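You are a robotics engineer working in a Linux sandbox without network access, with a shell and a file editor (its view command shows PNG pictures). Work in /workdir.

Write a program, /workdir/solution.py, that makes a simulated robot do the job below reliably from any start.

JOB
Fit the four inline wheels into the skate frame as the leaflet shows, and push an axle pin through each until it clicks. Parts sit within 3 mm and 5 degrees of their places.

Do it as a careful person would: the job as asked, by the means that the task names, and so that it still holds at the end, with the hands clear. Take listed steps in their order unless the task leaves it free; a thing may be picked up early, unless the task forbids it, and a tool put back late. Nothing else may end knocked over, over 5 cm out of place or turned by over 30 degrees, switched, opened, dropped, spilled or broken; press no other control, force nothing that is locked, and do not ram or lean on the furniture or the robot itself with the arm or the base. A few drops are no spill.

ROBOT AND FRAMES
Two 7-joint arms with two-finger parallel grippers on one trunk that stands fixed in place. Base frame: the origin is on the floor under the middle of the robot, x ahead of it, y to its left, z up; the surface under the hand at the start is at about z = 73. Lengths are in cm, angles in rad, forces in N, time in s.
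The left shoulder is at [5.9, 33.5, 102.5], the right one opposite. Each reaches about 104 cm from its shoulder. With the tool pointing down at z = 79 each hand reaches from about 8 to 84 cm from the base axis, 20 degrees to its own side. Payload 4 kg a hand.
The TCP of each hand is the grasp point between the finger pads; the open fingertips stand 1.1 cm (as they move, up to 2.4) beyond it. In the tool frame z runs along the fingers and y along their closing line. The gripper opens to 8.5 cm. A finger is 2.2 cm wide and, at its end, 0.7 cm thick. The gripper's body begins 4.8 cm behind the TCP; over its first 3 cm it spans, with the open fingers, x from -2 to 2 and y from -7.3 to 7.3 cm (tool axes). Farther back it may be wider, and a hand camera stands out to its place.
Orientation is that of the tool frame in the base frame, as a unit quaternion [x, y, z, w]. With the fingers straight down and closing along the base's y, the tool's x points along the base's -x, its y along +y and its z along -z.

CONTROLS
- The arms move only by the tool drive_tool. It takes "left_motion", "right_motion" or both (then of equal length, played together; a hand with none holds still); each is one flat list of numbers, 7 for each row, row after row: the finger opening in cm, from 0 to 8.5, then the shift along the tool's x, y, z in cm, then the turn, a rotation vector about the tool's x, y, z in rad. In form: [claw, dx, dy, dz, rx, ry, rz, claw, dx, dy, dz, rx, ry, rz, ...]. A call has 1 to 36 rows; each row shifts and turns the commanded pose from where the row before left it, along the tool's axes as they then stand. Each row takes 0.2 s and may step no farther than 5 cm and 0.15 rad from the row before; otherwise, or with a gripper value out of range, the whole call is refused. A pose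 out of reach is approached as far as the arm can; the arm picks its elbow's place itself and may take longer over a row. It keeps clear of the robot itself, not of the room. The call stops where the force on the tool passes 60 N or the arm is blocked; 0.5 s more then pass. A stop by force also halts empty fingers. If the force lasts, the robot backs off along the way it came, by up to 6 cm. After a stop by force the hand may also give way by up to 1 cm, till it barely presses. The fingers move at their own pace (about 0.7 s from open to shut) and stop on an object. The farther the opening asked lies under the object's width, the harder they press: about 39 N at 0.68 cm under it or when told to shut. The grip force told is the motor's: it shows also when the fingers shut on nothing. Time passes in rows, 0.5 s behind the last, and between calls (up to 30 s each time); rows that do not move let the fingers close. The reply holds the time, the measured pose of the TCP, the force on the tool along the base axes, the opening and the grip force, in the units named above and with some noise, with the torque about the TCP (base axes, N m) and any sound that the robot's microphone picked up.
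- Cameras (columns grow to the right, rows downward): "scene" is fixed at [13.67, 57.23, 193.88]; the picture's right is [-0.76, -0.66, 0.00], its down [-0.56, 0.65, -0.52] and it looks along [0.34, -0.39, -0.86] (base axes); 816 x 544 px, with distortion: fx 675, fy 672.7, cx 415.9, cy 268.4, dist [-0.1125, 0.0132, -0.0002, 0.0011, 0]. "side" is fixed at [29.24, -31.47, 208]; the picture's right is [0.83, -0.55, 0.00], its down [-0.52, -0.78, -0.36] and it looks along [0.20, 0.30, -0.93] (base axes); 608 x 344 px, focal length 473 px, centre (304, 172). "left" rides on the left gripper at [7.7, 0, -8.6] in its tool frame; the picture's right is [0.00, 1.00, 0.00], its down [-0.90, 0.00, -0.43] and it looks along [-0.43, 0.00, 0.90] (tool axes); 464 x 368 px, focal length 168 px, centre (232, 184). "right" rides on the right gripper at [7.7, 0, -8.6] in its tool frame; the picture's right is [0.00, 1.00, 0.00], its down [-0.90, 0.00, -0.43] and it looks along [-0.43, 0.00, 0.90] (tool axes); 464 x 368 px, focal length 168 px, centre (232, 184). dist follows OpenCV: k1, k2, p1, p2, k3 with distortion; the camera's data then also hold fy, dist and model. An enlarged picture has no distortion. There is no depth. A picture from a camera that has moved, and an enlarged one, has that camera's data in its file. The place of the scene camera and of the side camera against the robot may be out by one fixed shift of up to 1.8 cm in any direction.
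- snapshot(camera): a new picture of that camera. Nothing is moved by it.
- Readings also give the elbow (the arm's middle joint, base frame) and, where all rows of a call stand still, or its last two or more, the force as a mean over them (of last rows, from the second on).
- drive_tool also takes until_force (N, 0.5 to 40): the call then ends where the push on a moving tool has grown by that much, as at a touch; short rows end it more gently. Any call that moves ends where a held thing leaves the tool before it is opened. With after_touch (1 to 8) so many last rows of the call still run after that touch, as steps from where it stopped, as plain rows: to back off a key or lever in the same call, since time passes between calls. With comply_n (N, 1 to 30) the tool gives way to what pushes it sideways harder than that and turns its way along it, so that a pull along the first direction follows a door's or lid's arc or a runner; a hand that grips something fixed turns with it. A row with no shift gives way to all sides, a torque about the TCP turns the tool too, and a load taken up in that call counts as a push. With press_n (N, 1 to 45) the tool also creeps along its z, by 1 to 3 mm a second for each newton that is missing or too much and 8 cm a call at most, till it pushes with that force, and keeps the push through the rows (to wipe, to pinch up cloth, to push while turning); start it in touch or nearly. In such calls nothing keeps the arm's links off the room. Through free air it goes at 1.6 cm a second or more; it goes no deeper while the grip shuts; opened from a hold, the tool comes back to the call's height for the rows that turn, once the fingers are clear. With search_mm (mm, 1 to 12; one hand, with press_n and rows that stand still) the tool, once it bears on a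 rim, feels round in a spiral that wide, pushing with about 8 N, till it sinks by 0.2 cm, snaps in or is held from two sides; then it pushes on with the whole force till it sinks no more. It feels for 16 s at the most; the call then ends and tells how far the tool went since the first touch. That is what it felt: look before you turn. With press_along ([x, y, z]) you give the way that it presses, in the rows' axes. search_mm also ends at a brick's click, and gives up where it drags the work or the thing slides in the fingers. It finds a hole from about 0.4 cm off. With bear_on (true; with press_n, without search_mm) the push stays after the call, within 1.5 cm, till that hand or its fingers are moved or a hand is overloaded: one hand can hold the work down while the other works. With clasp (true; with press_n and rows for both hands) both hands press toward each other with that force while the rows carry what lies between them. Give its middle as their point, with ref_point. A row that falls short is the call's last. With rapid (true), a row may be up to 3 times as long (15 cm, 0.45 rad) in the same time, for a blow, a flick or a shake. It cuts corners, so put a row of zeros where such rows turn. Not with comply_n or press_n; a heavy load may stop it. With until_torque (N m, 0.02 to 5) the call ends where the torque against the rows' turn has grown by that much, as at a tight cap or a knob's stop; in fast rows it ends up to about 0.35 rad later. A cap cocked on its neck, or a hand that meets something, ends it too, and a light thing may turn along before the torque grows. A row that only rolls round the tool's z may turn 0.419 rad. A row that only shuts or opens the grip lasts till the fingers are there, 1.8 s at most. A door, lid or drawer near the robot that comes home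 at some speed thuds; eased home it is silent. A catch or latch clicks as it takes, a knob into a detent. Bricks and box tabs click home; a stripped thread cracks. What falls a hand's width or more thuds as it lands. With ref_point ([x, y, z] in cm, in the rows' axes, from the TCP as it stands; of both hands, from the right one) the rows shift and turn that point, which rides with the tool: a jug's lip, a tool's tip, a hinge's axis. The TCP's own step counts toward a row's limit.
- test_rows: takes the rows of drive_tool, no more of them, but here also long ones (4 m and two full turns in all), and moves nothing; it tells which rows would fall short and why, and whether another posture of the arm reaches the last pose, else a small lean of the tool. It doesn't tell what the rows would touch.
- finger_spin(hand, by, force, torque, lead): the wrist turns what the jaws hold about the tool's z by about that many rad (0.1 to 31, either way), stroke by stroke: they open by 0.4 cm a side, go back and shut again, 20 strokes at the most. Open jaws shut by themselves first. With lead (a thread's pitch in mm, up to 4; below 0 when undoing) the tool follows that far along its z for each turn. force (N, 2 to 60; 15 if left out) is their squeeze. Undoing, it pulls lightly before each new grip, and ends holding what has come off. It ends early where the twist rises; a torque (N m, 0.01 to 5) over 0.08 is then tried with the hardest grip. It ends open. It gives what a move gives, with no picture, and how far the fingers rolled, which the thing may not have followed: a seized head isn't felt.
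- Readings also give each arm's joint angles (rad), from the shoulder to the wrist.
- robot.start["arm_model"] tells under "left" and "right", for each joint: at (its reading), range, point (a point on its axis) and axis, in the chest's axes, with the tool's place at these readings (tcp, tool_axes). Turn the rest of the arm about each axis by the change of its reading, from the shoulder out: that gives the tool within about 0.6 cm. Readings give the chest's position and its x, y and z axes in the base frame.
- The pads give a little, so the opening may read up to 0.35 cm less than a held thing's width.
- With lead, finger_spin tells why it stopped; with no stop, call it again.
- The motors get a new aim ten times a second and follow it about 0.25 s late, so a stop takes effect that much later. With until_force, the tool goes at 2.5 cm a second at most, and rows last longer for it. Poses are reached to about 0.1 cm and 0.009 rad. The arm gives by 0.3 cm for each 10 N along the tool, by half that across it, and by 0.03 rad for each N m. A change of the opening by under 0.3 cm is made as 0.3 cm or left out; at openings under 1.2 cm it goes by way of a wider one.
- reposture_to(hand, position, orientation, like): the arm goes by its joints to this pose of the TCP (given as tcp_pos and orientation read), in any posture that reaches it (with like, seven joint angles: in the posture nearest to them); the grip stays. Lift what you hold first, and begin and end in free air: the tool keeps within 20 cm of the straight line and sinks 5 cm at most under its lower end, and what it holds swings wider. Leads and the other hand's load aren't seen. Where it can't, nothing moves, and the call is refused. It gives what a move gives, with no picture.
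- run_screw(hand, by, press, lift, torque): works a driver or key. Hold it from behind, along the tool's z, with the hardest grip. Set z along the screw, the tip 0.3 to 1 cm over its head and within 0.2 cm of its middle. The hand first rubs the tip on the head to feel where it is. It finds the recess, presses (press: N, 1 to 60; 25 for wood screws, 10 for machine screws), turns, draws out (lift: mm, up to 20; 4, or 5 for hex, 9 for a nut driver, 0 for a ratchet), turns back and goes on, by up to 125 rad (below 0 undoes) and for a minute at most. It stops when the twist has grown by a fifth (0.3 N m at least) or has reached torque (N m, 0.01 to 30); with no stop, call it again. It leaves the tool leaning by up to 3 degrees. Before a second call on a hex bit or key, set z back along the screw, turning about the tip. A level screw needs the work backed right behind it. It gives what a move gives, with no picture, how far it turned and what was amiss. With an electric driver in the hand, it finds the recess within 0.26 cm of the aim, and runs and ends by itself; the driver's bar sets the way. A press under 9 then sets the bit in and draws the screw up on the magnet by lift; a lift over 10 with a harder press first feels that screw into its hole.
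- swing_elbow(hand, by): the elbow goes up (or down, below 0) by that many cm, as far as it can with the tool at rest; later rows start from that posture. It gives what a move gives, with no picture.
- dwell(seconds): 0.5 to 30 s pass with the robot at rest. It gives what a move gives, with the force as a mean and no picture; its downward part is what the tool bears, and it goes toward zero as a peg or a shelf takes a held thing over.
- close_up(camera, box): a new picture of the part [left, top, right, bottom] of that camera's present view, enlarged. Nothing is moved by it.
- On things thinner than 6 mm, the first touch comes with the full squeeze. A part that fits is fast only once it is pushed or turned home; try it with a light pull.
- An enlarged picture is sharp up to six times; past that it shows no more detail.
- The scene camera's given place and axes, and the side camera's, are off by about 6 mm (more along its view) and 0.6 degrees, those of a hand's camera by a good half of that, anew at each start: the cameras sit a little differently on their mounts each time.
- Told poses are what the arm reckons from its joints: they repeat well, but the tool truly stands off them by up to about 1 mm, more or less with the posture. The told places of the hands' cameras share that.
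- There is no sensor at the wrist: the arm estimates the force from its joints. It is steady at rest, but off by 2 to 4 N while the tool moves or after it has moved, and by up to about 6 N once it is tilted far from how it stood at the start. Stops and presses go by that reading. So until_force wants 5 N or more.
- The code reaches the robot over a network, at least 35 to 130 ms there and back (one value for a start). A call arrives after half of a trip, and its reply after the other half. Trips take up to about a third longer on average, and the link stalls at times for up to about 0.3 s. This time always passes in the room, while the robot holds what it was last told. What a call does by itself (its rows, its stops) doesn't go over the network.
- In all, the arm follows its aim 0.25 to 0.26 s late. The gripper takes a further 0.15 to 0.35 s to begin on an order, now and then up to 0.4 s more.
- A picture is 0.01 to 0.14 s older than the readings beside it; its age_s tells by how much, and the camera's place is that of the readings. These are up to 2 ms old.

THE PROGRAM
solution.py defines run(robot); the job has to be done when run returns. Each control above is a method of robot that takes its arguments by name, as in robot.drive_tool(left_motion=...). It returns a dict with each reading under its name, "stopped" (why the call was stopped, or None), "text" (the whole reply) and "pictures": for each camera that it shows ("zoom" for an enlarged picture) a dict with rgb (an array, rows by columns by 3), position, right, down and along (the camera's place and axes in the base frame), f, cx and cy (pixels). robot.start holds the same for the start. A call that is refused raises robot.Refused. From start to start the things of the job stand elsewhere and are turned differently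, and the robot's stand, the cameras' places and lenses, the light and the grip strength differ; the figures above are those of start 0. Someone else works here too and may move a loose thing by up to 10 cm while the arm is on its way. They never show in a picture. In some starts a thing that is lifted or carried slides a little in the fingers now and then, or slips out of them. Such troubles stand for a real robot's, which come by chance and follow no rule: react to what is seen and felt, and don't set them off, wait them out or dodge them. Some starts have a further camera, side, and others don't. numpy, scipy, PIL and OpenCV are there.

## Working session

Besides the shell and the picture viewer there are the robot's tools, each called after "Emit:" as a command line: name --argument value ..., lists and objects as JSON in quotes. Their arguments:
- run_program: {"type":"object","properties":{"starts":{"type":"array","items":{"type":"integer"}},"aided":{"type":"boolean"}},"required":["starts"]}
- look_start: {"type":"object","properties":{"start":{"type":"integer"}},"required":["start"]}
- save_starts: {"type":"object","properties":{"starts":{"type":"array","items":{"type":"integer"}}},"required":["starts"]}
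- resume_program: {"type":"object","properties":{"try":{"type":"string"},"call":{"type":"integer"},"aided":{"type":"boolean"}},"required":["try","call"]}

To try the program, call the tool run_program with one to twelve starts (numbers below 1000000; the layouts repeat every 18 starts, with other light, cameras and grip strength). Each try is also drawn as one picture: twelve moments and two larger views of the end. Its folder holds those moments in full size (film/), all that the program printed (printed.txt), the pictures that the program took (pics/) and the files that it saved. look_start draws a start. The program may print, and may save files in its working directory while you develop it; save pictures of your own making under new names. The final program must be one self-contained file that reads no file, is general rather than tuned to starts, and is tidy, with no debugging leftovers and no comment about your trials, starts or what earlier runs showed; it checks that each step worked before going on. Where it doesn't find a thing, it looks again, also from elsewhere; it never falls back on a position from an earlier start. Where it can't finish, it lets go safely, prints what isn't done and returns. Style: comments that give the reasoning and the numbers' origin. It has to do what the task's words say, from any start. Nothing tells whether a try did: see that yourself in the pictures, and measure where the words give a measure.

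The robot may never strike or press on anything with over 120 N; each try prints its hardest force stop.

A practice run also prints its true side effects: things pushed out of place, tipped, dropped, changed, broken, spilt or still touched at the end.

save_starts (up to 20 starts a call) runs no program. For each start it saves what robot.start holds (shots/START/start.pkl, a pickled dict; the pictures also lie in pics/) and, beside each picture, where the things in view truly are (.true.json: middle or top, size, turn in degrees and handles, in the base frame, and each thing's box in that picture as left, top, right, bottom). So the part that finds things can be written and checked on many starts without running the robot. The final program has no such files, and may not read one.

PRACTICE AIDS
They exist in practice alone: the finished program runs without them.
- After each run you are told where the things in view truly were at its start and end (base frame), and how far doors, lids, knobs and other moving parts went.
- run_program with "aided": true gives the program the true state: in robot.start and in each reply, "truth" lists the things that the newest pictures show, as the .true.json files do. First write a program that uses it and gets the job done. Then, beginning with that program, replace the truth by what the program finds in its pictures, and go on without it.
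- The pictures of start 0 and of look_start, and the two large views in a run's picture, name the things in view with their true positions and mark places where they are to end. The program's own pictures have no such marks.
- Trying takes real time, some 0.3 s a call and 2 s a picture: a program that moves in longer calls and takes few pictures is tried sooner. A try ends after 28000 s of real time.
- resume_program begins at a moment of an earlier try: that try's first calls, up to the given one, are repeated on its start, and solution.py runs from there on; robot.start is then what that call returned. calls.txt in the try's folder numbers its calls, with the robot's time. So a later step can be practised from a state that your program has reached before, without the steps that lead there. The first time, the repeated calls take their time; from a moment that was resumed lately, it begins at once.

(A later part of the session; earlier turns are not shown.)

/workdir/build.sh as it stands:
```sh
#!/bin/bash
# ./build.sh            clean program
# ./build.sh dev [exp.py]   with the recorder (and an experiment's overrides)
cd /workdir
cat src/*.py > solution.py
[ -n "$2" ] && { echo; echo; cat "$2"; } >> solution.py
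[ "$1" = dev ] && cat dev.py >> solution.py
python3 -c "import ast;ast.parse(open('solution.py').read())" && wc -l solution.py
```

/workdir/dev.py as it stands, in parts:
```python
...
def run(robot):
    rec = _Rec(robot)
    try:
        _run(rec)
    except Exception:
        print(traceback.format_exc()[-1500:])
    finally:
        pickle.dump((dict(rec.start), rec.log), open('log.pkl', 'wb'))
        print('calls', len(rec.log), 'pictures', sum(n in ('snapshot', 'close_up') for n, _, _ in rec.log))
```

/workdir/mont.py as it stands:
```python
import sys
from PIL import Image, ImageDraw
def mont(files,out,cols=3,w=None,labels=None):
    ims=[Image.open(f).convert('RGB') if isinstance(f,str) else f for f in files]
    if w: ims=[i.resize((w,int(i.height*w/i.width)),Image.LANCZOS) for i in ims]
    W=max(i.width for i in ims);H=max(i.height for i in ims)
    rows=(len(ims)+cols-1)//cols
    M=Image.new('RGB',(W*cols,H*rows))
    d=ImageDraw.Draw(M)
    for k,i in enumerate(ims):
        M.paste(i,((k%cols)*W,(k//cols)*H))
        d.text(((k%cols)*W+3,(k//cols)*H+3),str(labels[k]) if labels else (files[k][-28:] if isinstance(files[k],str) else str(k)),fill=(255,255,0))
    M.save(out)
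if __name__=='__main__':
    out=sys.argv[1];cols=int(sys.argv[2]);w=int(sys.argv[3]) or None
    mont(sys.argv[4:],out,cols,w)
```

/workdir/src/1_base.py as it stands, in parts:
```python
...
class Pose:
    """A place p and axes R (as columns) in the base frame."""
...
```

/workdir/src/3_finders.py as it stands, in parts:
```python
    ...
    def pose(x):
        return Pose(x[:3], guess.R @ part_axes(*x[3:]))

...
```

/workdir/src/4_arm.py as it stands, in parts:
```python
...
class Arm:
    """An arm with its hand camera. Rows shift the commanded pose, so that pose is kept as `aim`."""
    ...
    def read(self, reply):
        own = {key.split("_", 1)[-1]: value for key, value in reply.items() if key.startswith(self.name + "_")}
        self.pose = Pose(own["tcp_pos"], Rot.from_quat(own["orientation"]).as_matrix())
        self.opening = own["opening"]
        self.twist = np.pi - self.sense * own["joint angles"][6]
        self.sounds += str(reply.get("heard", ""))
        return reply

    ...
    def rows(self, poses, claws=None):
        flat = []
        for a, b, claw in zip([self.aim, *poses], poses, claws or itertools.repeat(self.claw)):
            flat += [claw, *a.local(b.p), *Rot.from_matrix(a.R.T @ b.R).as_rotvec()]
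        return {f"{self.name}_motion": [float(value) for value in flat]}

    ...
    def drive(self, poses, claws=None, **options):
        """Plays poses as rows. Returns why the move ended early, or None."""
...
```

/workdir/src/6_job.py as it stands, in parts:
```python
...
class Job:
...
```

Emit:
run_program --starts '[0,3,6,9]' --aided true

```text
start 0: the program ran to its end; ended at 447 s after 304 calls; force stops 0; side effects: none; picture: runs/022_start0/film.png
truly, at the start (base frame, cm): skate frame middle [71.1, 9.9, 77.4], turned 165.0 degrees; orange inline wheel middle [70.0, 39.1, 77.4], turned -91.0 degrees; teal inline wheel middle [60.5, 39.3, 77.4], turned -91.0 degrees; teal inline wheel middle [69.9, 28.7, 77.4], turned -91.0 degrees; orange inline wheel middle [60.3, 28.9, 77.4], turned -91.0 degrees; axle pin middle [63.6, -21.6, 75.3], turned -112.0 degrees; axle pin middle [61.8, -26.1, 75.3], turned -112.0 degrees; axle pin middle [60.0, -30.5, 75.3], turned -112.0 degrees; axle pin middle [58.1, -34.9, 75.3], turned -112.0 degrees; axle pin board middle [59.8, -27.9, 74.2], turned -112.0 degrees; skate wheel board middle [65.2, 34.0, 74.1], turned -91.0 degrees
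truly, at the end (base frame, cm): skate frame middle [63.6, -0.6, 77.4], turned -169.0 degrees; orange inline wheel middle [52.6, -2.7, 80.6], turned -169.0 degrees; teal inline wheel middle [67.3, 0.1, 80.6], turned -169.0 degrees; teal inline wheel middle [60.0, -1.3, 80.6], turned -169.0 degrees; orange inline wheel middle [74.7, 1.5, 80.6], turned -169.0 degrees; axle pin middle [59.9, -0.8, 80.6], turned -169.0 degrees; axle pin middle [74.6, 2.0, 80.7], turned -169.0 degrees; axle pin middle [67.2, 0.6, 80.6], turned -169.0 degrees; axle pin middle [52.5, -2.2, 80.6], turned -169.0 degrees; axle pin board middle [59.8, -27.9, 74.2], turned -112.0 degrees; skate wheel board middle [65.1, 34.0, 74.1], turned -91.0 degrees
All four wheels are in the frame and all four pins have clicked home.
calls 304 pictures 81

start 3: the program ran to its end; ended at 473 s after 328 calls; force stops 0; side effects: none; picture: runs/022_start3/film.png
truly, at the start (base frame, cm): skate frame middle [57.3, 4.4, 77.4], turned 136.0 degrees; orange inline wheel middle [65.1, 37.1, 77.4], turned -104.0 degrees; teal inline wheel middle [55.7, 39.4, 77.4], turned -104.0 degrees; teal inline wheel middle [62.6, 27.0, 77.4], turned -104.0 degrees; orange inline wheel middle [53.3, 29.3, 77.4], turned -104.0 degrees; axle pin middle [63.7, -19.4, 75.3], turned -86.0 degrees; axle pin middle [64.1, -24.2, 75.3], turned -86.0 degrees; axle pin middle [64.5, -29.0, 75.3], turned -86.0 degrees; axle pin middle [64.9, -33.7, 75.3], turned -86.0 degrees; skate wheel board middle [59.2, 33.2, 74.1], turned -104.0 degrees; axle pin board middle [63.2, -26.7, 74.2], turned -86.0 degrees
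truly, at the end (base frame, cm): skate frame middle [57.2, 2.9, 77.4], turned 127.0 degrees; orange inline wheel middle [50.4, 11.8, 80.6], turned 127.0 degrees; teal inline wheel middle [59.5, -0.1, 80.6], turned 127.0 degrees; teal inline wheel middle [54.9, 5.8, 80.6], turned -53.0 degrees; orange inline wheel middle [64.0, -6.1, 80.6], turned 127.0 degrees; axle pin middle [55.4, 6.2, 80.6], turned 127.0 degrees; axle pin middle [64.4, -5.8, 80.7], turned 128.0 degrees; axle pin middle [59.9, 0.2, 80.6], turned 127.0 degrees; axle pin middle [50.8, 12.1, 80.6], turned 127.0 degrees; skate wheel board middle [59.0, 33.2, 74.1], turned -104.0 degrees
Trouble: the part has slipped out of the left hand.
Trouble: the pin stuck at the mouth of its hole.
All four wheels are in the frame and all four pins have clicked home.
calls 328 pictures 87

start 6: the program ran to its end; ended at 807 s after 580 calls; force stops 0; side effects: none; picture: runs/022_start6/film.png
truly, at the start (base frame, cm): skate frame middle [66.1, -5.8, 77.4], turned -14.0 degrees; orange inline wheel middle [66.5, 27.8, 77.4], turned -88.0 degrees; teal inline wheel middle [56.9, 27.5, 77.4], turned -88.0 degrees; teal inline wheel middle [66.9, 17.4, 77.4], turned -88.0 degrees; orange inline wheel middle [57.3, 17.1, 77.4], turned -88.0 degrees; axle pin middle [68.4, -24.4, 75.3], turned -73.0 degrees; axle pin middle [69.8, -28.9, 75.3], turned -73.0 degrees; axle pin middle [71.2, -33.5, 75.3], turned -73.0 degrees; axle pin middle [72.6, -38.1, 75.3], turned -73.0 degrees; skate wheel board middle [61.9, 22.5, 74.1], turned -88.0 degrees; axle pin board middle [69.4, -31.6, 74.2], turned -73.0 degrees
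truly, at the end (base frame, cm): skate frame middle [63.0, -4.3, 77.4], turned -13.0 degrees; orange inline wheel middle [74.0, -6.9, 80.6], turned -13.0 degrees; teal inline wheel middle [59.4, -3.4, 80.6], turned 167.0 degrees; teal inline wheel middle [66.6, -5.1, 80.6], turned 167.0 degrees; orange inline wheel middle [52.1, -1.7, 80.6], turned -13.0 degrees; axle pin middle [67.8, -24.7, 75.3], turned -70.0 degrees; axle pin middle [69.4, -29.2, 75.3], turned -69.0 degrees; axle pin middle [71.0, -33.7, 75.3], turned -70.0 degrees; axle pin middle [72.9, -38.1, 75.3], turned -70.0 degrees
Trouble: the part has slipped out of the left hand.
Trouble: the part has slipped out of the left hand.
Trouble: the pin stuck at the mouth of its hole.
Trouble: the pin stuck at the mouth of its hole.
Trouble: the pin stuck at the mouth of its hole.
Trouble: the pin stuck at the mouth of its hole.
Trouble: the pin stuck at the mouth of its hole.
Trouble: the pin stuck at the mouth of its hole.
Trouble: the pin stuck at the mouth of its hole.
Trouble: the pin stuck at the mouth of its hole.
Trouble: the pin stuck at the mouth of its hole.
Trouble: the pin stuck at the mouth of its hole.
Trouble: the pin stuck at the mouth of its hole.
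Trouble: the pin stuck at the mouth of its hole.
Not done: 0 wheels are not in the frame and 4 pins have not clicked home.
calls 580 pictures 145

start 9: the program ran to its end; ended at 436 s after 309 calls; force stops 0; side effects: none; picture: runs/022_start9/film.png
truly, at the start (base frame, cm): skate frame middle [61.5, 9.7, 77.4], turned 87.0 degrees; orange inline wheel middle [60.5, 42.3, 77.4], turned -97.0 degrees; teal inline wheel middle [51.0, 43.4, 77.4], turned -97.0 degrees; teal inline wheel middle [59.3, 32.0, 77.4], turned -97.0 degrees; orange inline wheel middle [49.8, 33.1, 77.4], turned -97.0 degrees; axle pin middle [59.4, -10.7, 75.3], turned -94.0 degrees; axle pin middle [59.1, -15.5, 75.3], turned -94.0 degrees; axle pin middle [58.7, -20.3, 75.3], turned -94.0 degrees; axle pin middle [58.4, -25.0, 75.3], turned -94.0 degrees; axle pin board middle [57.7, -17.8, 74.2], turned -94.0 degrees; skate wheel board middle [55.2, 37.7, 74.1], turned -97.0 degrees
truly, at the end (base frame, cm): skate frame middle [56.9, 8.2, 77.4], turned 70.0 degrees; orange inline wheel middle [60.8, 18.8, 80.6], turned -110.0 degrees; teal inline wheel middle [55.6, 4.7, 80.6], turned -110.0 degrees; teal inline wheel middle [58.2, 11.7, 80.6], turned -110.0 degrees; orange inline wheel middle [53.0, -2.4, 80.6], turned -110.0 degrees; axle pin middle [61.3, 18.6, 80.6], turned 70.0 degrees; axle pin middle [58.7, 11.6, 80.6], turned 70.0 degrees; axle pin middle [56.1, 4.5, 80.7], turned 70.0 degrees; axle pin middle [53.5, -2.5, 80.7], turned 70.0 degrees; skate wheel board middle [54.9, 37.7, 74.1], turned -96.0 degrees
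Trouble: the part has slipped out of the left hand.
All four wheels are in the frame and all four pins have clicked home.
calls 309 pictures 84
```

```bash
cd /workdir && python3 rp.py 6 -p > v/o.txt; grep -E "calib|slipped|locate|style \(" v/o.txt | cut -c1-170 | head -30; grep -A42 -m1 "== mount_pin" v/o.txt | cut -c1-170
```

```text
  #6 calibrate [-0.1  -0.26 -0.06] sup 1.00
  #14 calibrate [ 0.1   0.26 -0.11] sup 1.00
  relocate [-3.   1.5  0. ] 0 strain 28->20 crowd 0.0->0.0
  #53 locate_wheel orange [66.5  27.77 77.47] [2.  0.1] sup 0.72 | err [-0.   -0.03  0.07] -0.0 tilt 90
  #55 style (2.4, np.float64(5.0), 0.0, array([ 0., -0.,  0.])) span 63.0 twist 1.55
Trouble: the part has slipped out of the left hand.
  #77 locate_wheel orange [66.51 27.82 77.52] [2.9 0. ] sup 0.72 | err [ 0.01 -0.08  0.12] -0.1 tilt 90
  #79 style (2.4, np.float64(5.0), 0.0, array([ 0., -0.,  0.])) span 63.0 twist 1.58
  #104 style (2.4, np.float64(5.0), 0.0, array([ 0., -0.,  0.])) span 56.3 twist 1.76
  #135 locate_wheel teal [66.84 17.38 77.43] [ 2.1 -1.3] sup 0.84 | err [-0.06 -0.02  0.03] 0.1 tilt 90
  #137 style (2.4, np.float64(5.2), 0.0, array([ 0., -0.,  0.])) span 65.1 twist 1.72
Trouble: the part has slipped out of the left hand.
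  #156 locate_wheel teal [69.49  9.23 74.  ] [-64.5  84.2] sup 0.82 | err [-0.01 -0.07 -0.2 ] 34.5 tilt 0
  #158 style (7.0, 8.5, 2.37, array([-41., -19.,   0.])) span 54.6 twist 1.31
  #182 style (2.4, np.float64(5.1), 0.0, array([ 0., -0.,  0.])) span 53.9 twist 4.27
  #209 style (1.6, 3.6, 0.01, array([ 0., -0.,  0.])) span 67.0 twist 0.48
  #263 locate_pin [ 71.57 -38.52  75.35] [15.6  5.6] sup 0.91 | err [-0.02 -0.03  0.15] -1.4 rise 5.6 tilt 90
  #265 style (1.6, 3.6, 0.05, array([ 0., -0.,  0.])) span 67.0 twist 0.51
  #299 locate_pin [ 71.61 -38.58  75.32] [16.3  0.9] sup 0.84 | err [-0.1  -0.06  0.03] -0.7 rise 0.9 tilt 90
  #301 style (1.6, 3.6, 0.01, array([ 0., -0.,  0.])) span 67.1 twist 0.55
  #335 locate_pin [ 71.56 -38.62  75.36] [16.1  2. ] sup 0.84 | err [-0.06 -0.12  0.09] -0.9 rise 2.0 tilt 90
  #337 style (1.6, 3.6, 0.02, array([ 0., -0.,  0.])) span 67.0 twist 0.57
  #370 locate_pin [ 71.52 -38.64  75.42] [16.1  5.3] sup 0.91 | err [-0.   -0.15  0.22] -0.9 rise 5.3 tilt 90
  #372 style (1.6, 3.6, 0.05, array([ 0., -0.,  0.])) span 67.0 twist 0.57
  #406 locate_pin [ 71.58 -38.63  75.3 ] [16.3  3.4] sup 0.88 | err [-0.05 -0.13  0.07] -1.7 rise 3.4 tilt 90
  #408 style (1.6, 3.6, 0.03, array([ 0., -0.,  0.])) span 67.0 twist 0.61
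  #442 locate_pin [ 71.69 -38.65  75.39] [16.5  5. ] sup 0.91 | err [-0.04 -0.14  0.19] -1.5 rise 5.0 tilt 90
  #444 style (1.6, 3.6, 0.04, array([ 0., -0.,  0.])) span 67.1 twist 0.61
  #479 locate_pin [ 71.81 -38.6   75.45] [16.5  6.9] sup 0.86 | err [ 0.02 -0.11  0.27] -1.5 rise 6.9 tilt 90
  #481 style (1.6, 3.6, 0.06, array([ 0., -0.,  0.])) span 67.3 twist 0.61
== mount_pin (-11.25,) #204 t260.6
  #209 style (1.6, 3.6, 0.01, array([ 0., -0.,  0.])) span 67.0 twist 0.48
  #211 fit_pin [ 71.49 -38.52  75.36] [17.  -0.4] sup 0.87 | err [-0.13 -0.07  0.05] 0.0 rise -0.4 tilt 90
  #214 fit_pin [ 71.47 -38.53  75.41] [16.7 -0.4] sup 0.91 | err [-0.16 -0.09  0.1 ] -0.3 rise -0.4 tilt 90
  #216 t284.5 right [70.39, -38.82, 76.61] F[0.3, -0.4, 1.0] o3.64 g0.0 rows10 8  
  #220 style [-4.] span 69.1 twist 1.08
  #221 fit_frame [63.01 -4.37 80.7 ] 166.4 sup 0.98 moved [-0.07 -0.05  0.15] | err [-0.03  0.07] 0.4 label ok
  #224 fit_pin [-1.23 -0.    1.29] [-179.6    0.2] sup 0.81 | err [-0.13 -0.01  0.02] -0.2 rise 0.8 tilt 91
  #224 fit_ring [ 0.02 -0.1  -0.05] sup 1.00
  #227 t298.7 right [72.73, -11.86, 81.91] F[0.5, -1.0, -0.5] o1.56 g38.1 rows8 8 stopped in row 8 (right hand): the force on the tool changed by as much as was asked; th
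Trouble: the pin stuck at the mouth of its hole.
== mount_pin (-11.25,) #229 t302.4
  #231 style [-4.] span 69.3 twist 1.07
  #232 fit_frame [63.01 -4.37 80.67] 166.5 sup 1.00 moved [ 0.    0.   -0.03] | err [-0.03  0.07] 0.5 label ok
  #235 fit_pin [-1.22  0.    1.27] [-179.9   -1.1] sup 0.72 | err [-0.08 -0.   -0.01] 0.0 rise 1.6 tilt 92
  #235 fit_ring [ 0.02 -0.08 -0.01] sup 1.00
  #237 t310.4 right [72.74, -11.78, 81.92] F[0.4, -0.3, 0.2] o1.56 g37.8 rows9 8 stopped in row 9 (right hand): the force on the tool changed by as much as was asked; the
Trouble: the pin stuck at the mouth of its hole.
== mount_pin (-11.25,) #239 t314.1
  #241 style [-4.] span 69.6 twist 1.06
  #242 fit_frame [63.02 -4.35 80.71] 166.7 sup 1.00 moved [-0.01 -0.02  0.04] | err [-0.03  0.04] -0.3 label ok
  #245 fit_pin [-1.22  0.01  1.25] [-179.9   -1.9] sup 0.86 | err [-0.12 -0.04  0.1 ] -0.2 rise 1.1 tilt 91
  #245 fit_ring [-0.01 -0.11 -0.02] sup 1.00
  #247 t321.9 right [72.81, -11.73, 81.94] F[0.5, -2.3, -0.9] o1.56 g38.1 rows8 8 stopped in row 8 (right hand): the force on the tool changed by as much as was asked; th
Trouble: the pin stuck at the mouth of its hole.
  #251 style [] span 66.8 twist 0.52
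  #253 t333.6 right [70.36, -38.9, 76.62] F[0.7, 1.1, 1.7] o1.56 g38.0 rows14 6  
== mount_pin (-11.25,) #255 t337.1
  #256 fit_frame [63.02 -4.33 80.66] 166.7 sup 0.98 moved [ 0.01 -0.02 -0.05] | err [-0.03  0.02] -0.3 label ok
  #259 style [69.  0.] span 68.8 twist 1.31
  #262 style [183.   0.] span 66.3 twist 3.18
  #263 locate_pin [ 71.57 -38.52  75.35] [15.6  5.6] sup 0.91 | err [-0.02 -0.03  0.15] -1.4 rise 5.6 tilt 90
  #265 style (1.6, 3.6, 0.05, array([ 0., -0.,  0.])) span 67.0 twist 0.51
  #267 fit_pin [ 71.47 -38.55  75.49] [17.9  3.6] sup 0.87 | err [-0.12  0.    0.27] 0.9 rise 3.6 tilt 90
  #270 fit_pin [ 71.43 -38.58  75.52] [16.8  2.4] sup 0.93 | err [-0.17 -0.03  0.27] -0.2 rise 2.4 tilt 90
  #272 t359.1 right [70.36, -38.92, 76.69] F[0.2, 0.0, 0.3] o3.6 g0.0 rows10 8  
  #276 style [-8.] span 69.5 twist 1.04
  #277 fit_frame [63.03 -4.34 80.73] 166.7 sup 0.97 moved [-0.01  0.01  0.07] | err [-0.04  0.03] -0.3 label ok
  #280 fit_pin [-1.35  0.02  1.33] [179.3  -3.9] sup 0.73 | err [-0.12 -0.05  0.05] -0.7 rise -1.8 tilt 88
  #280 fit_ring [-0.01 -0.09 -0.06] sup 1.00
  #283 t373.8 right [72.69, -11.75, 82.04] F[0.8, -0.8, -2.3] o1.6 g37.7 rows9 8 stopped in row 9 (right hand): the force on the tool changed by as much as was asked; the
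Trouble: the pin stuck at the mouth of its hole.
  #287 style [] span 68.5 twist 0.51
```

```bash
cd /workdir && cat > exp.py <<'E'
RESUME=('022_start6',226)
def _creep(self, goal, force):
    if not (self.load and self.name=='right'): return _old(self, goal, force)
    a=self.aim;F=J[0].frame
    for s in np.linspace(0,1,11)[1:]:
        p=Pose(a.p+s*(goal.p-a.p),goal.R)
        self.drive([p]);r=self.robot.drive_tool(**self.rows([p]*3));self.read(r)
        f=np.array(r['right_contact_force'])@F.R
        print(f'cmd depth {-0.4+s*2.45:.2f} lag {((self.pose.p-p.p)@F.R).round(2)} F {f.round(1)} T {(np.array(r["right_wrist_torque"])@F.R).round(2)}')
        if abs(f[1])>12: break
    raise SystemExit
_old=Arm.creep;Arm.creep=_creep
J=[];_i=Job.__init__
def _init(s,r): _i(s,r);J.append(s)
Job.__init__=_init
E
sed -i 's/    except Exception:/    except BaseException:/' dev.py; ./build.sh dev exp.py; sed -n 224,229p runs/022_start6/calls.txt | cut -c1-120
```

```text
1509 solution.py
224 294.1 s close_up
225 295.4 s drive_tool
226 296.5 s drive_tool
227 298.7 s drive_tool
228 300.6 s drive_tool
229 302.4 s drive_tool
```

Emit:
resume_program --try "022_start6" --call 226 --aided true

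```text
start 6: the program ran to its end; ended at 325 s after 20 calls; force stops 0; side effects: sk pin3 is still touched; picture: runs/023_start6/film.png
truly, at the start (base frame, cm): skate frame middle [66.1, -5.8, 77.4], turned -14.0 degrees; orange inline wheel middle [66.5, 27.8, 77.4], turned -88.0 degrees; teal inline wheel middle [56.9, 27.5, 77.4], turned -88.0 degrees; teal inline wheel middle [66.9, 17.4, 77.4], turned -88.0 degrees; orange inline wheel middle [57.3, 17.1, 77.4], turned -88.0 degrees; axle pin middle [68.4, -24.4, 75.3], turned -73.0 degrees; axle pin middle [69.8, -28.9, 75.3], turned -73.0 degrees; axle pin middle [71.2, -33.5, 75.3], turned -73.0 degrees; axle pin middle [72.6, -38.1, 75.3], turned -73.0 degrees; skate wheel board middle [61.9, 22.5, 74.1], turned -88.0 degrees; axle pin board middle [69.4, -31.6, 74.2], turned -73.0 degrees
truly, at the end (base frame, cm): skate frame middle [63.0, -4.3, 77.4], turned -14.0 degrees; orange inline wheel middle [73.9, -7.0, 80.6], turned -14.0 degrees; teal inline wheel middle [59.3, -3.4, 80.6], turned 166.0 degrees; teal inline wheel middle [66.6, -5.2, 80.6], turned 166.0 degrees; orange inline wheel middle [52.0, -1.7, 80.6], turned -14.0 degrees; axle pin middle [68.4, -24.3, 75.3], turned -73.0 degrees; axle pin middle [69.8, -28.9, 75.3], turned -73.0 degrees; axle pin middle [71.2, -33.5, 75.3], turned -73.0 degrees; axle pin middle [73.3, -9.5, 80.6], turned -13.0 degrees; axle pin board middle [69.4, -31.6, 74.2], turned -73.0 degrees; skate leaflet middle [98.9, -3.4, 86.3], turned -74.0 degrees; skate wheel board middle [61.9, 22.5, 74.1], turned -88.0 degrees
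Trouble: the part has slipped out of the left hand.
Trouble: the part has slipped out of the left hand.
cmd depth -0.15 lag [0.   0.04 0.01] F [-0.2 -0.4 -0.8] T [-0.07 -0.03  0.11]
cmd depth 0.09 lag [-0.05  0.03 -0.05] F [ 0.8 -0.6 -0.8] T [0.03 0.11 0.  ]
cmd depth 0.34 lag [-0.03  0.01 -0.  ] F [ 1.1 -0.7 -0.2] T [-0.01  0.25  0.03]
cmd depth 0.58 lag [-0.01 -0.03  0.01] F [ 0.6 -0.6 -0.9] T [0.01 0.21 0.08]
cmd depth 0.83 lag [-0.06  0.02  0.02] F [ 0.9 -0.4 -0.9] T [-0.07  0.24  0.03]
cmd depth 1.07 lag [-0.04  0.06 -0.03] F [ 0.2 -0.7 -0.8] T [0.09 0.08 0.04]
cmd depth 1.32 lag [-0.01  0.14  0.01] F [ 0.2  2.3 -0.1] T [0.03 0.04 0.02]
cmd depth 1.56 lag [-0.06  0.34  0.01] F [0.4 4.1 0.2] T [-0.02  0.11  0.03]
cmd depth 1.81 lag [-0.07  0.53  0.01] F [1.3 6.9 0.7] T [-0.01  0.07  0.01]
cmd depth 2.05 lag [-0.07  0.72 -0.01] F [3.1 9.4 2. ] T [-0.05  0.12  0.1 ]
Traceback (most recent call last):
  File "solution.py", line 1504, in run
    _run(rec)
    ~~~~^^^^^
  File "solution.py", line 1450, in run
    job.work()
    ~~~~~~~~^^
  File "solution.py", line 1438, in work
    self.attempt(self.mount_pin, hole)
    ~~~~~~~~~~~~^^^^^^^^^^^^^^^^^^^^^^
  File "solution.py", line 1426, in attempt
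    return step(*args)
  File "solution.py", line 1410, in mount_pin
    self.start_pin(arm, hole)
    ~~~~~~~~~~~~~~^^^^^^^^^^^
  File "solution.py", line 1352, in start_pin
    if arm.creep(tool(mouth, -FREE_DEPTH, roll), 8) > 0.7:
       ~~~~~~~~~^^^^^^^^^^^^^^^^^^^^^^^^^^^^^^^^^^^
  File "solution.py", line 1469, in _creep
    raise SystemExit
SystemExit

calls 246 pictures 69
```

```bash
cd /workdir && ls v/rp | tr '\n' ' ' | cut -c1-300; python3 mont.py v/m.png 3 520 v/rp/53.png v/rp/156.png v/rp/160.png v/rp/163.png v/rp/263.png v/rp/171.png 2>&1 | tail -1; sed -n '/#156 locate/,/#182/p' v/o.txt | cut -c1-150
```

```text
101.png 102.png 106.png 109.png 116.png 117.png 126.png 127.png 128.png 135.png 139.png 14.png 141.png 149.png 156.png 160.png 162.png 169.png 17.png 170.png 179.png 18.png 180.png 184.png 186.png 193.png 194.png 203.png 204.png 211.png 214.png 221.png 224.png 232.png 235.png 24.png 242.png 245.png 
FileNotFoundError: [Errno 2] No such file or directory: 'v/rp/163.png'
  #156 locate_wheel teal [69.49  9.23 74.  ] [-64.5  84.2] sup 0.82 | err [-0.01 -0.07 -0.2 ] 34.5 tilt 0
  #158 style (7.0, 8.5, 2.37, array([-41., -19.,   0.])) span 54.6 twist 1.31
  #160 fit_wheel teal [69.52  9.25 74.18] [-84.7  89.6] sup 0.97 | err [ 0.02 -0.05 -0.02] 14.3 tilt 0
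  #162 fit_wheel teal [69.51  9.24 74.11] [-69.   88.9] sup 0.98 | err [ 0.01 -0.06 -0.09] 30.0 tilt 0
  #164 t206.5 left [69.28, 9.63, 74.83] F[1.4, -3.7, 2.1] o8.52 g0.1 rows14 8  
  #168 style [180.  -8.] span 69.9 twist 3.30
  #169 fit_frame [62.86 -4.36 80.54] 166.4 sup 1.00 moved [ 0.01 -0.02  0.01] | err [0.12 0.09] 0.4 label ok
  #170 fit_wheel teal [-0.27  0.    0.86] [  0.1 -40.3] sup 0.85 | err [-0.07  0.   -0.01] 27.3 tilt 41
  #172 style [180. -72.] span 68.6 twist 4.45
  #174 t223.1 left [66.66, -4.53, 84.19] F[2.4, -1.3, 0.3] o6.96 g37.8 rows7 8  
  #178 style [180.  -8.] span 69.9 twist 3.30
  #179 fit_frame [62.83 -4.42 80.55] 166.4 sup 1.00 moved [0.01 0.06 0.  ] | err [0.14 0.16] 0.4 label ok
  #180 fit_wheel teal [-0.05  0.1   0.15] [0.  0.5] sup 0.96 | err [-0.01 -0.08  0.09] 0.4 tilt 90
== mount_wheel (3.75,) #180 t230.5
  #182 style (2.4, np.float64(5.1), 0.0, array([ 0., -0.,  0.])) span 53.9 twist 4.27
```

```bash
cd /workdir && cat build.sh && wc -l src/* && cat src/1_base.py
```

```text
#!/bin/bash
# ./build.sh            clean program
# ./build.sh dev [exp.py]   with the recorder (and an experiment's overrides)
cd /workdir
cat src/*.py > solution.py
[ -n "$2" ] && { echo; echo; cat "$2"; } >> solution.py
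[ "$1" = dev ] && cat dev.py >> solution.py
python3 -c "import ast;ast.parse(open('solution.py').read())" && wc -l solution.py
  236 src/1_base.py
  175 src/2_vision.py
  237 src/3_finders.py
  177 src/4_arm.py
   93 src/5_grips.py
  538 src/6_job.py
 1456 total
"""Fit four inline wheels into a skate frame and click an axle pin through each.

As the leaflet shows, the orange wheels go into the two end slots, the teal ones between them,
and then the four pins go in from one side. The pins lock from the wall that bears the size label.

Everything is found in pictures: first roughly by colour, then exactly by fitting the outline of
the part's known shape. Each thing is looked at again just before it is touched, since it may have
been moved or have slid in the fingers. Lengths are in cm, angles in rad, forces in N.
"""
import contextlib
import functools
import itertools
from dataclasses import dataclass, replace

import cv2
import numpy as np
from scipy import ndimage
from scipy.spatial.transform import Rotation as Rot

# The parts' sizes, measured in calibrated pictures.
TABLE = 73.0
HOLE_Z = 80.6                  # height of the frame's axle holes
SLOTS = (-11.25, -3.75, 3.75, 11.25)     # the holes' places along the frame
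WALL = 1.65                    # from the frame's middle plane to a wall's outer face
WALL_TOP = 1.1                 # above the holes
WHEEL_RADIUS, WHEEL_WIDTH = 3.5, 2.4
WHEEL_Z = 77.4                 # middle of a wheel that stands in its holder
HEAD_WIDTH, HEAD_LENGTH = 1.6, 1.3       # a pin's head, with the button on its end
SHAFT_LENGTH = 3.5
PIN_Z = 75.3                   # axis of a pin that lies on its rest

# The arm's lengths, from robot.start["arm_model"].
UPPER_ARM, FOREARM, WRIST_TO_TCP = 42.1, 31.4, 30.95
FULL_SPAN = UPPER_ARM + FOREARM
OPEN = 8.5
CEILING = HOLE_Z + WHEEL_RADIUS + 1.5    # what stays above this passes over all the parts
CLEAR_Z = CEILING + 2.4        # the TCP's height at which the fingertips do
OVERVIEW_PITCH = 0.26          # turns a hand camera, which looks 0.44 ahead, toward the far part of the table

UP = np.array([0.0, 0.0, 1.0])


class Trouble(Exception):
    """A step did not work out; the message says what was seen or felt."""


class OutOfReach(Trouble):
    """No way of holding the hand gets it there."""


# ---------------------------------------------------------------- geometry

def unit(v):
    return v / np.linalg.norm(v)


def distance(a, b):
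    return np.linalg.norm(np.subtract(a, b), axis=-1)


def wrap(angle):
    return (angle + np.pi) % (2 * np.pi) - np.pi


def heading(yaw):
    return np.array([np.cos(yaw), np.sin(yaw), 0.0])


def turn(rotvec):
    return Rot.from_rotvec(rotvec).as_matrix()


def part_axes(yaw, rise=0.0):
    """Axes whose x points along the yaw and rises by the given angle."""
    return Rot.from_euler("ZY", [yaw, -rise]).as_matrix()


def tool_axes(yaw, pitch=0.0, roll=0.0):
    """Fingers down with the tool's -x (the side away from the camera) along the yaw.

    Pitch swings the fingers toward the yaw about their closing line; roll turns about the yaw's line.
    """
    return Rot.from_euler("ZXY", [yaw, roll, -pitch]).as_matrix() @ np.diag([-1.0, 1.0, -1.0])


class Pose:
    """A place p and axes R (as columns) in the base frame."""

    def __init__(self, p, R):
        self.p, self.R = np.array(p, float), R

    def world(self, points):
        return self.p + np.asarray(points) @ self.R.T

    def local(self, points):
        return (np.asarray(points) - self.p) @ self.R

    def carry(self, other):
        """The pose of something that is given in this pose's axes."""
        return Pose(self.world(other.p), self.R @ other.R)

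    def relative(self, other):
        return Pose(self.local(other.p), self.R.T @ other.R)

    def shifted(self, by):
        return Pose(self.p + by, self.R)

    def at_height(self, z):
        return Pose([*self.p[:2], z], self.R)

    @property
    def yaw(self):
        return np.arctan2(self.R[1, 0], self.R[0, 0])

    @property
    def rise(self):
        return np.arcsin(np.clip(self.R[2, 0], -1, 1))

    def lean_and_yaw(self):
        """Splits a tool's orientation into its lean off the vertical and the yaw of tool_axes."""
        lean = np.cross(-UP, self.R[:, 2]) / np.sinc(np.arccos(np.clip(-self.R[2, 2], -1, 1)) / np.pi)
        front = turn(-lean) @ -self.R[:, 0]
        return lean, np.arctan2(front[1], front[0])


BASE = Pose(np.zeros(3), np.eye(3))


def holding(R, held, place):
    """The tool pose with axes R that brings the point `held` (tool axes) to `place`."""
    return Pose(place - R @ held, R)


def between(a, b, spin, step, step_turn):
    """Tool poses along the straight line from a to b, the yaw changing by `spin` on the way."""
    (lean, yaw), (last_lean, _) = a.lean_and_yaw(), b.lean_and_yaw()
    count = int(max(distance(a.p, b.p) / step, (abs(spin) + distance(lean, last_lean)) / step_turn)) + 1
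    return [Pose(a.p + s * (b.p - a.p), turn(lean + s * (last_lean - lean)) @ tool_axes(yaw + s * spin))
            for s in np.arange(1, count + 1) / count]


def box(xs, ys, zs):
    return np.array(list(itertools.product(xs, ys, zs)), float)


def lathe(profile):
    """Points on the surface that a profile of (x, radius) pairs sweeps about the x axis."""
    angles = np.linspace(0, 2 * np.pi, 40, endpoint=False)
    return np.array([[x, r * np.cos(a), r * np.sin(a)] for x, r in profile for a in angles])


# Each shape has its axis along x. A pin's origin is where its head meets its shaft. The frame's
# origin is midway between its holes, with x along it and y toward the side that takes the pins.
WHEEL = lathe((1.2 * np.sin(a), 2.2 + 1.3 * np.cos(a)) for a in np.linspace(-np.pi / 2, np.pi / 2, 13))
SEAL = lathe([(1.2, 0.95)])                                  # the red ring on a wheel's face
HEAD = lathe([(0, 0.75), (-0.04, 0.79), (-1.08, 0.79), (-1.2, 0.67)])
SHAFT = lathe([(0, 0.4), (2.95, 0.4), (3.53, 0.18)])
RING = lathe([(0, 0.865)])[:, [1, 0, 2]]                     # the black ring round an axle hole
PLATE = box((-12, 12), (-4.5, 4.5), (-7.3, -6.8))            # the frame's blue foot
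WALLS = box((-13.8, 13.8), (-WALL, WALL), (-7.3, WALL_TOP))  # its walls, with the posts under them
CHANNEL = box((-14.8, 14.8), (-WALL, WALL), (-5.0, WHEEL_RADIUS))    # its walls, with the wheels in
# What one loose part stands in, about that part, and the board under four of them, about their middle.
HOLDER, WHEEL_BOARD = box((-1.9, 1.9), (-3.4, 3.4), (-4.4, -2.2)), box((-9, 9), (-10, 10), (-4.4, -3.5))
REST, PIN_BOARD = box((0.2, 2.6), (-0.9, 0.9), (-2.3, 0.1)), box((-5.2, 4.8), (-10, 10), (-2.3, -1.45))
# The leaflet on its stand: y runs along its foot, z up its face, which leans back by SHEET_LEAN.
SHEET, SHEET_LEAN = box((0, 6), (-21, 21), (0, 30.2)), 0.5
CUBE = box((-1, 1), (-1, 1), (-1, 1))
TABLE_MAP = box(range(110), range(-70, 71), [TABLE]).reshape(110, 141, 3)


def gaps_to_box(points, pose, shape):
    """How far points lie from a box; below zero inside it."""
    local = pose.local(points)
    beyond = np.maximum(shape.min(0) - local, local - shape.max(0))
    return np.linalg.norm(beyond.clip(0), axis=-1) + beyond.max(-1).clip(None, 0)


def gaps_to_wheel(points, wheel):
    """The same for a wheel and the room under it, which a finger cannot enter from above."""
    x, y, z = wheel.local(np.maximum(points, [-np.inf, -np.inf, wheel.p[2]])).T
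    return np.hypot(x, (np.hypot(y, z) - WHEEL_RADIUS + WHEEL_WIDTH / 2).clip(0)) - WHEEL_WIDTH / 2


def hidden(eye, points, pose, shape):
    """Which points lie in or behind a box, as seen from the eye."""
    start = pose.local(eye)
    ways = pose.local(points) - start + 1e-9
    near, far = np.sort([(shape.min(0) - start) / ways, (shape.max(0) - start) / ways], axis=0)
    return near.max(-1).clip(0) < far.min(-1).clip(None, 1)


def slot(frame, hole):
    """The pose of a wheel that is seated at that hole."""
    return frame.carry(Pose([hole, 0, 0], part_axes(np.pi / 2)))


def fingertip(opening):
    """How far the fingertips stand beyond the TCP: they swing on 5.75 cm links, from 1.1 cm when open."""
    return np.sqrt(5.749 ** 2 - (opening / 2 - 0.57) ** 2) - 3.3


def pad(opening, side):
    """A finger pad in tool axes: 2.2 wide, 3.75 long and 0.65 thick, its tip's corners rounded by 0.5."""
    tip = fingertip(opening)
    face = [(k * (0.6 + 0.5 * np.cos(a)), tip - 0.5 + 0.5 * np.sin(a))
            for k in (-1, 1) for a in np.linspace(0, np.pi / 2, 8)]
    face += [(-1.1, tip - 3.75), (1.1, tip - 3.75)]
    return np.array([[x, side * (opening / 2 + y), z] for x, z in face for y in (0, 0.65)])


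def gripper(opening):
    """Convex solids in tool axes that cover the pads, the fingers behind them, their links and the palm."""
    half, tip = opening / 2, fingertip(opening)
    solids = [box((-2, 2), (-4, 4), (-7.8, -5.4))]
    for side in (-1, 1):
        solids += [pad(opening, side),
                   box((-1, 1), (side * (half + 0.6), side * (half + 1.35)), (tip - 0.9, tip - 4)),
                   np.r_[box((-1.7, 1.7), (side * (half + 0.2), side * (half + 1.4)), [tip - 3.8]),
                         box((-1.4, 1.4), [side * (half + 2.9)], [tip - 4.9]),
                         box((-1.9, 1.9), (side * min(half + 0.2, 1.8), side * (half / 2 + 4.8)), [-6.5])]]
    return solids


@functools.lru_cache(maxsize=None)
def finger_points(opening):
    """The corners of those solids, and points between them, some 0.7 cm apart."""
    solids = gripper(opening)
    halfway = np.concatenate([(solid[:, None] + solid).reshape(-1, 3) / 2 for solid in solids])
    return np.concatenate([*solids, halfway[np.unique(np.round(halfway / 0.7), axis=0, return_index=True)[1]]])


# Balls (x, y, z, radius in tool axes) that cover the knuckles, the gripper's body, the camera and the wrist.
HAND_BALLS = np.array([[0, -5.5, -6.5, 2.2], [0, 5.5, -6.5, 2.2], [0, 0, -10, 4.5], [-5.5, 0, -12, 3.2],
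                       [8.3, 0, -10, 3], [6, 0, -18, 5], [0, 0, -24, 5]])
```

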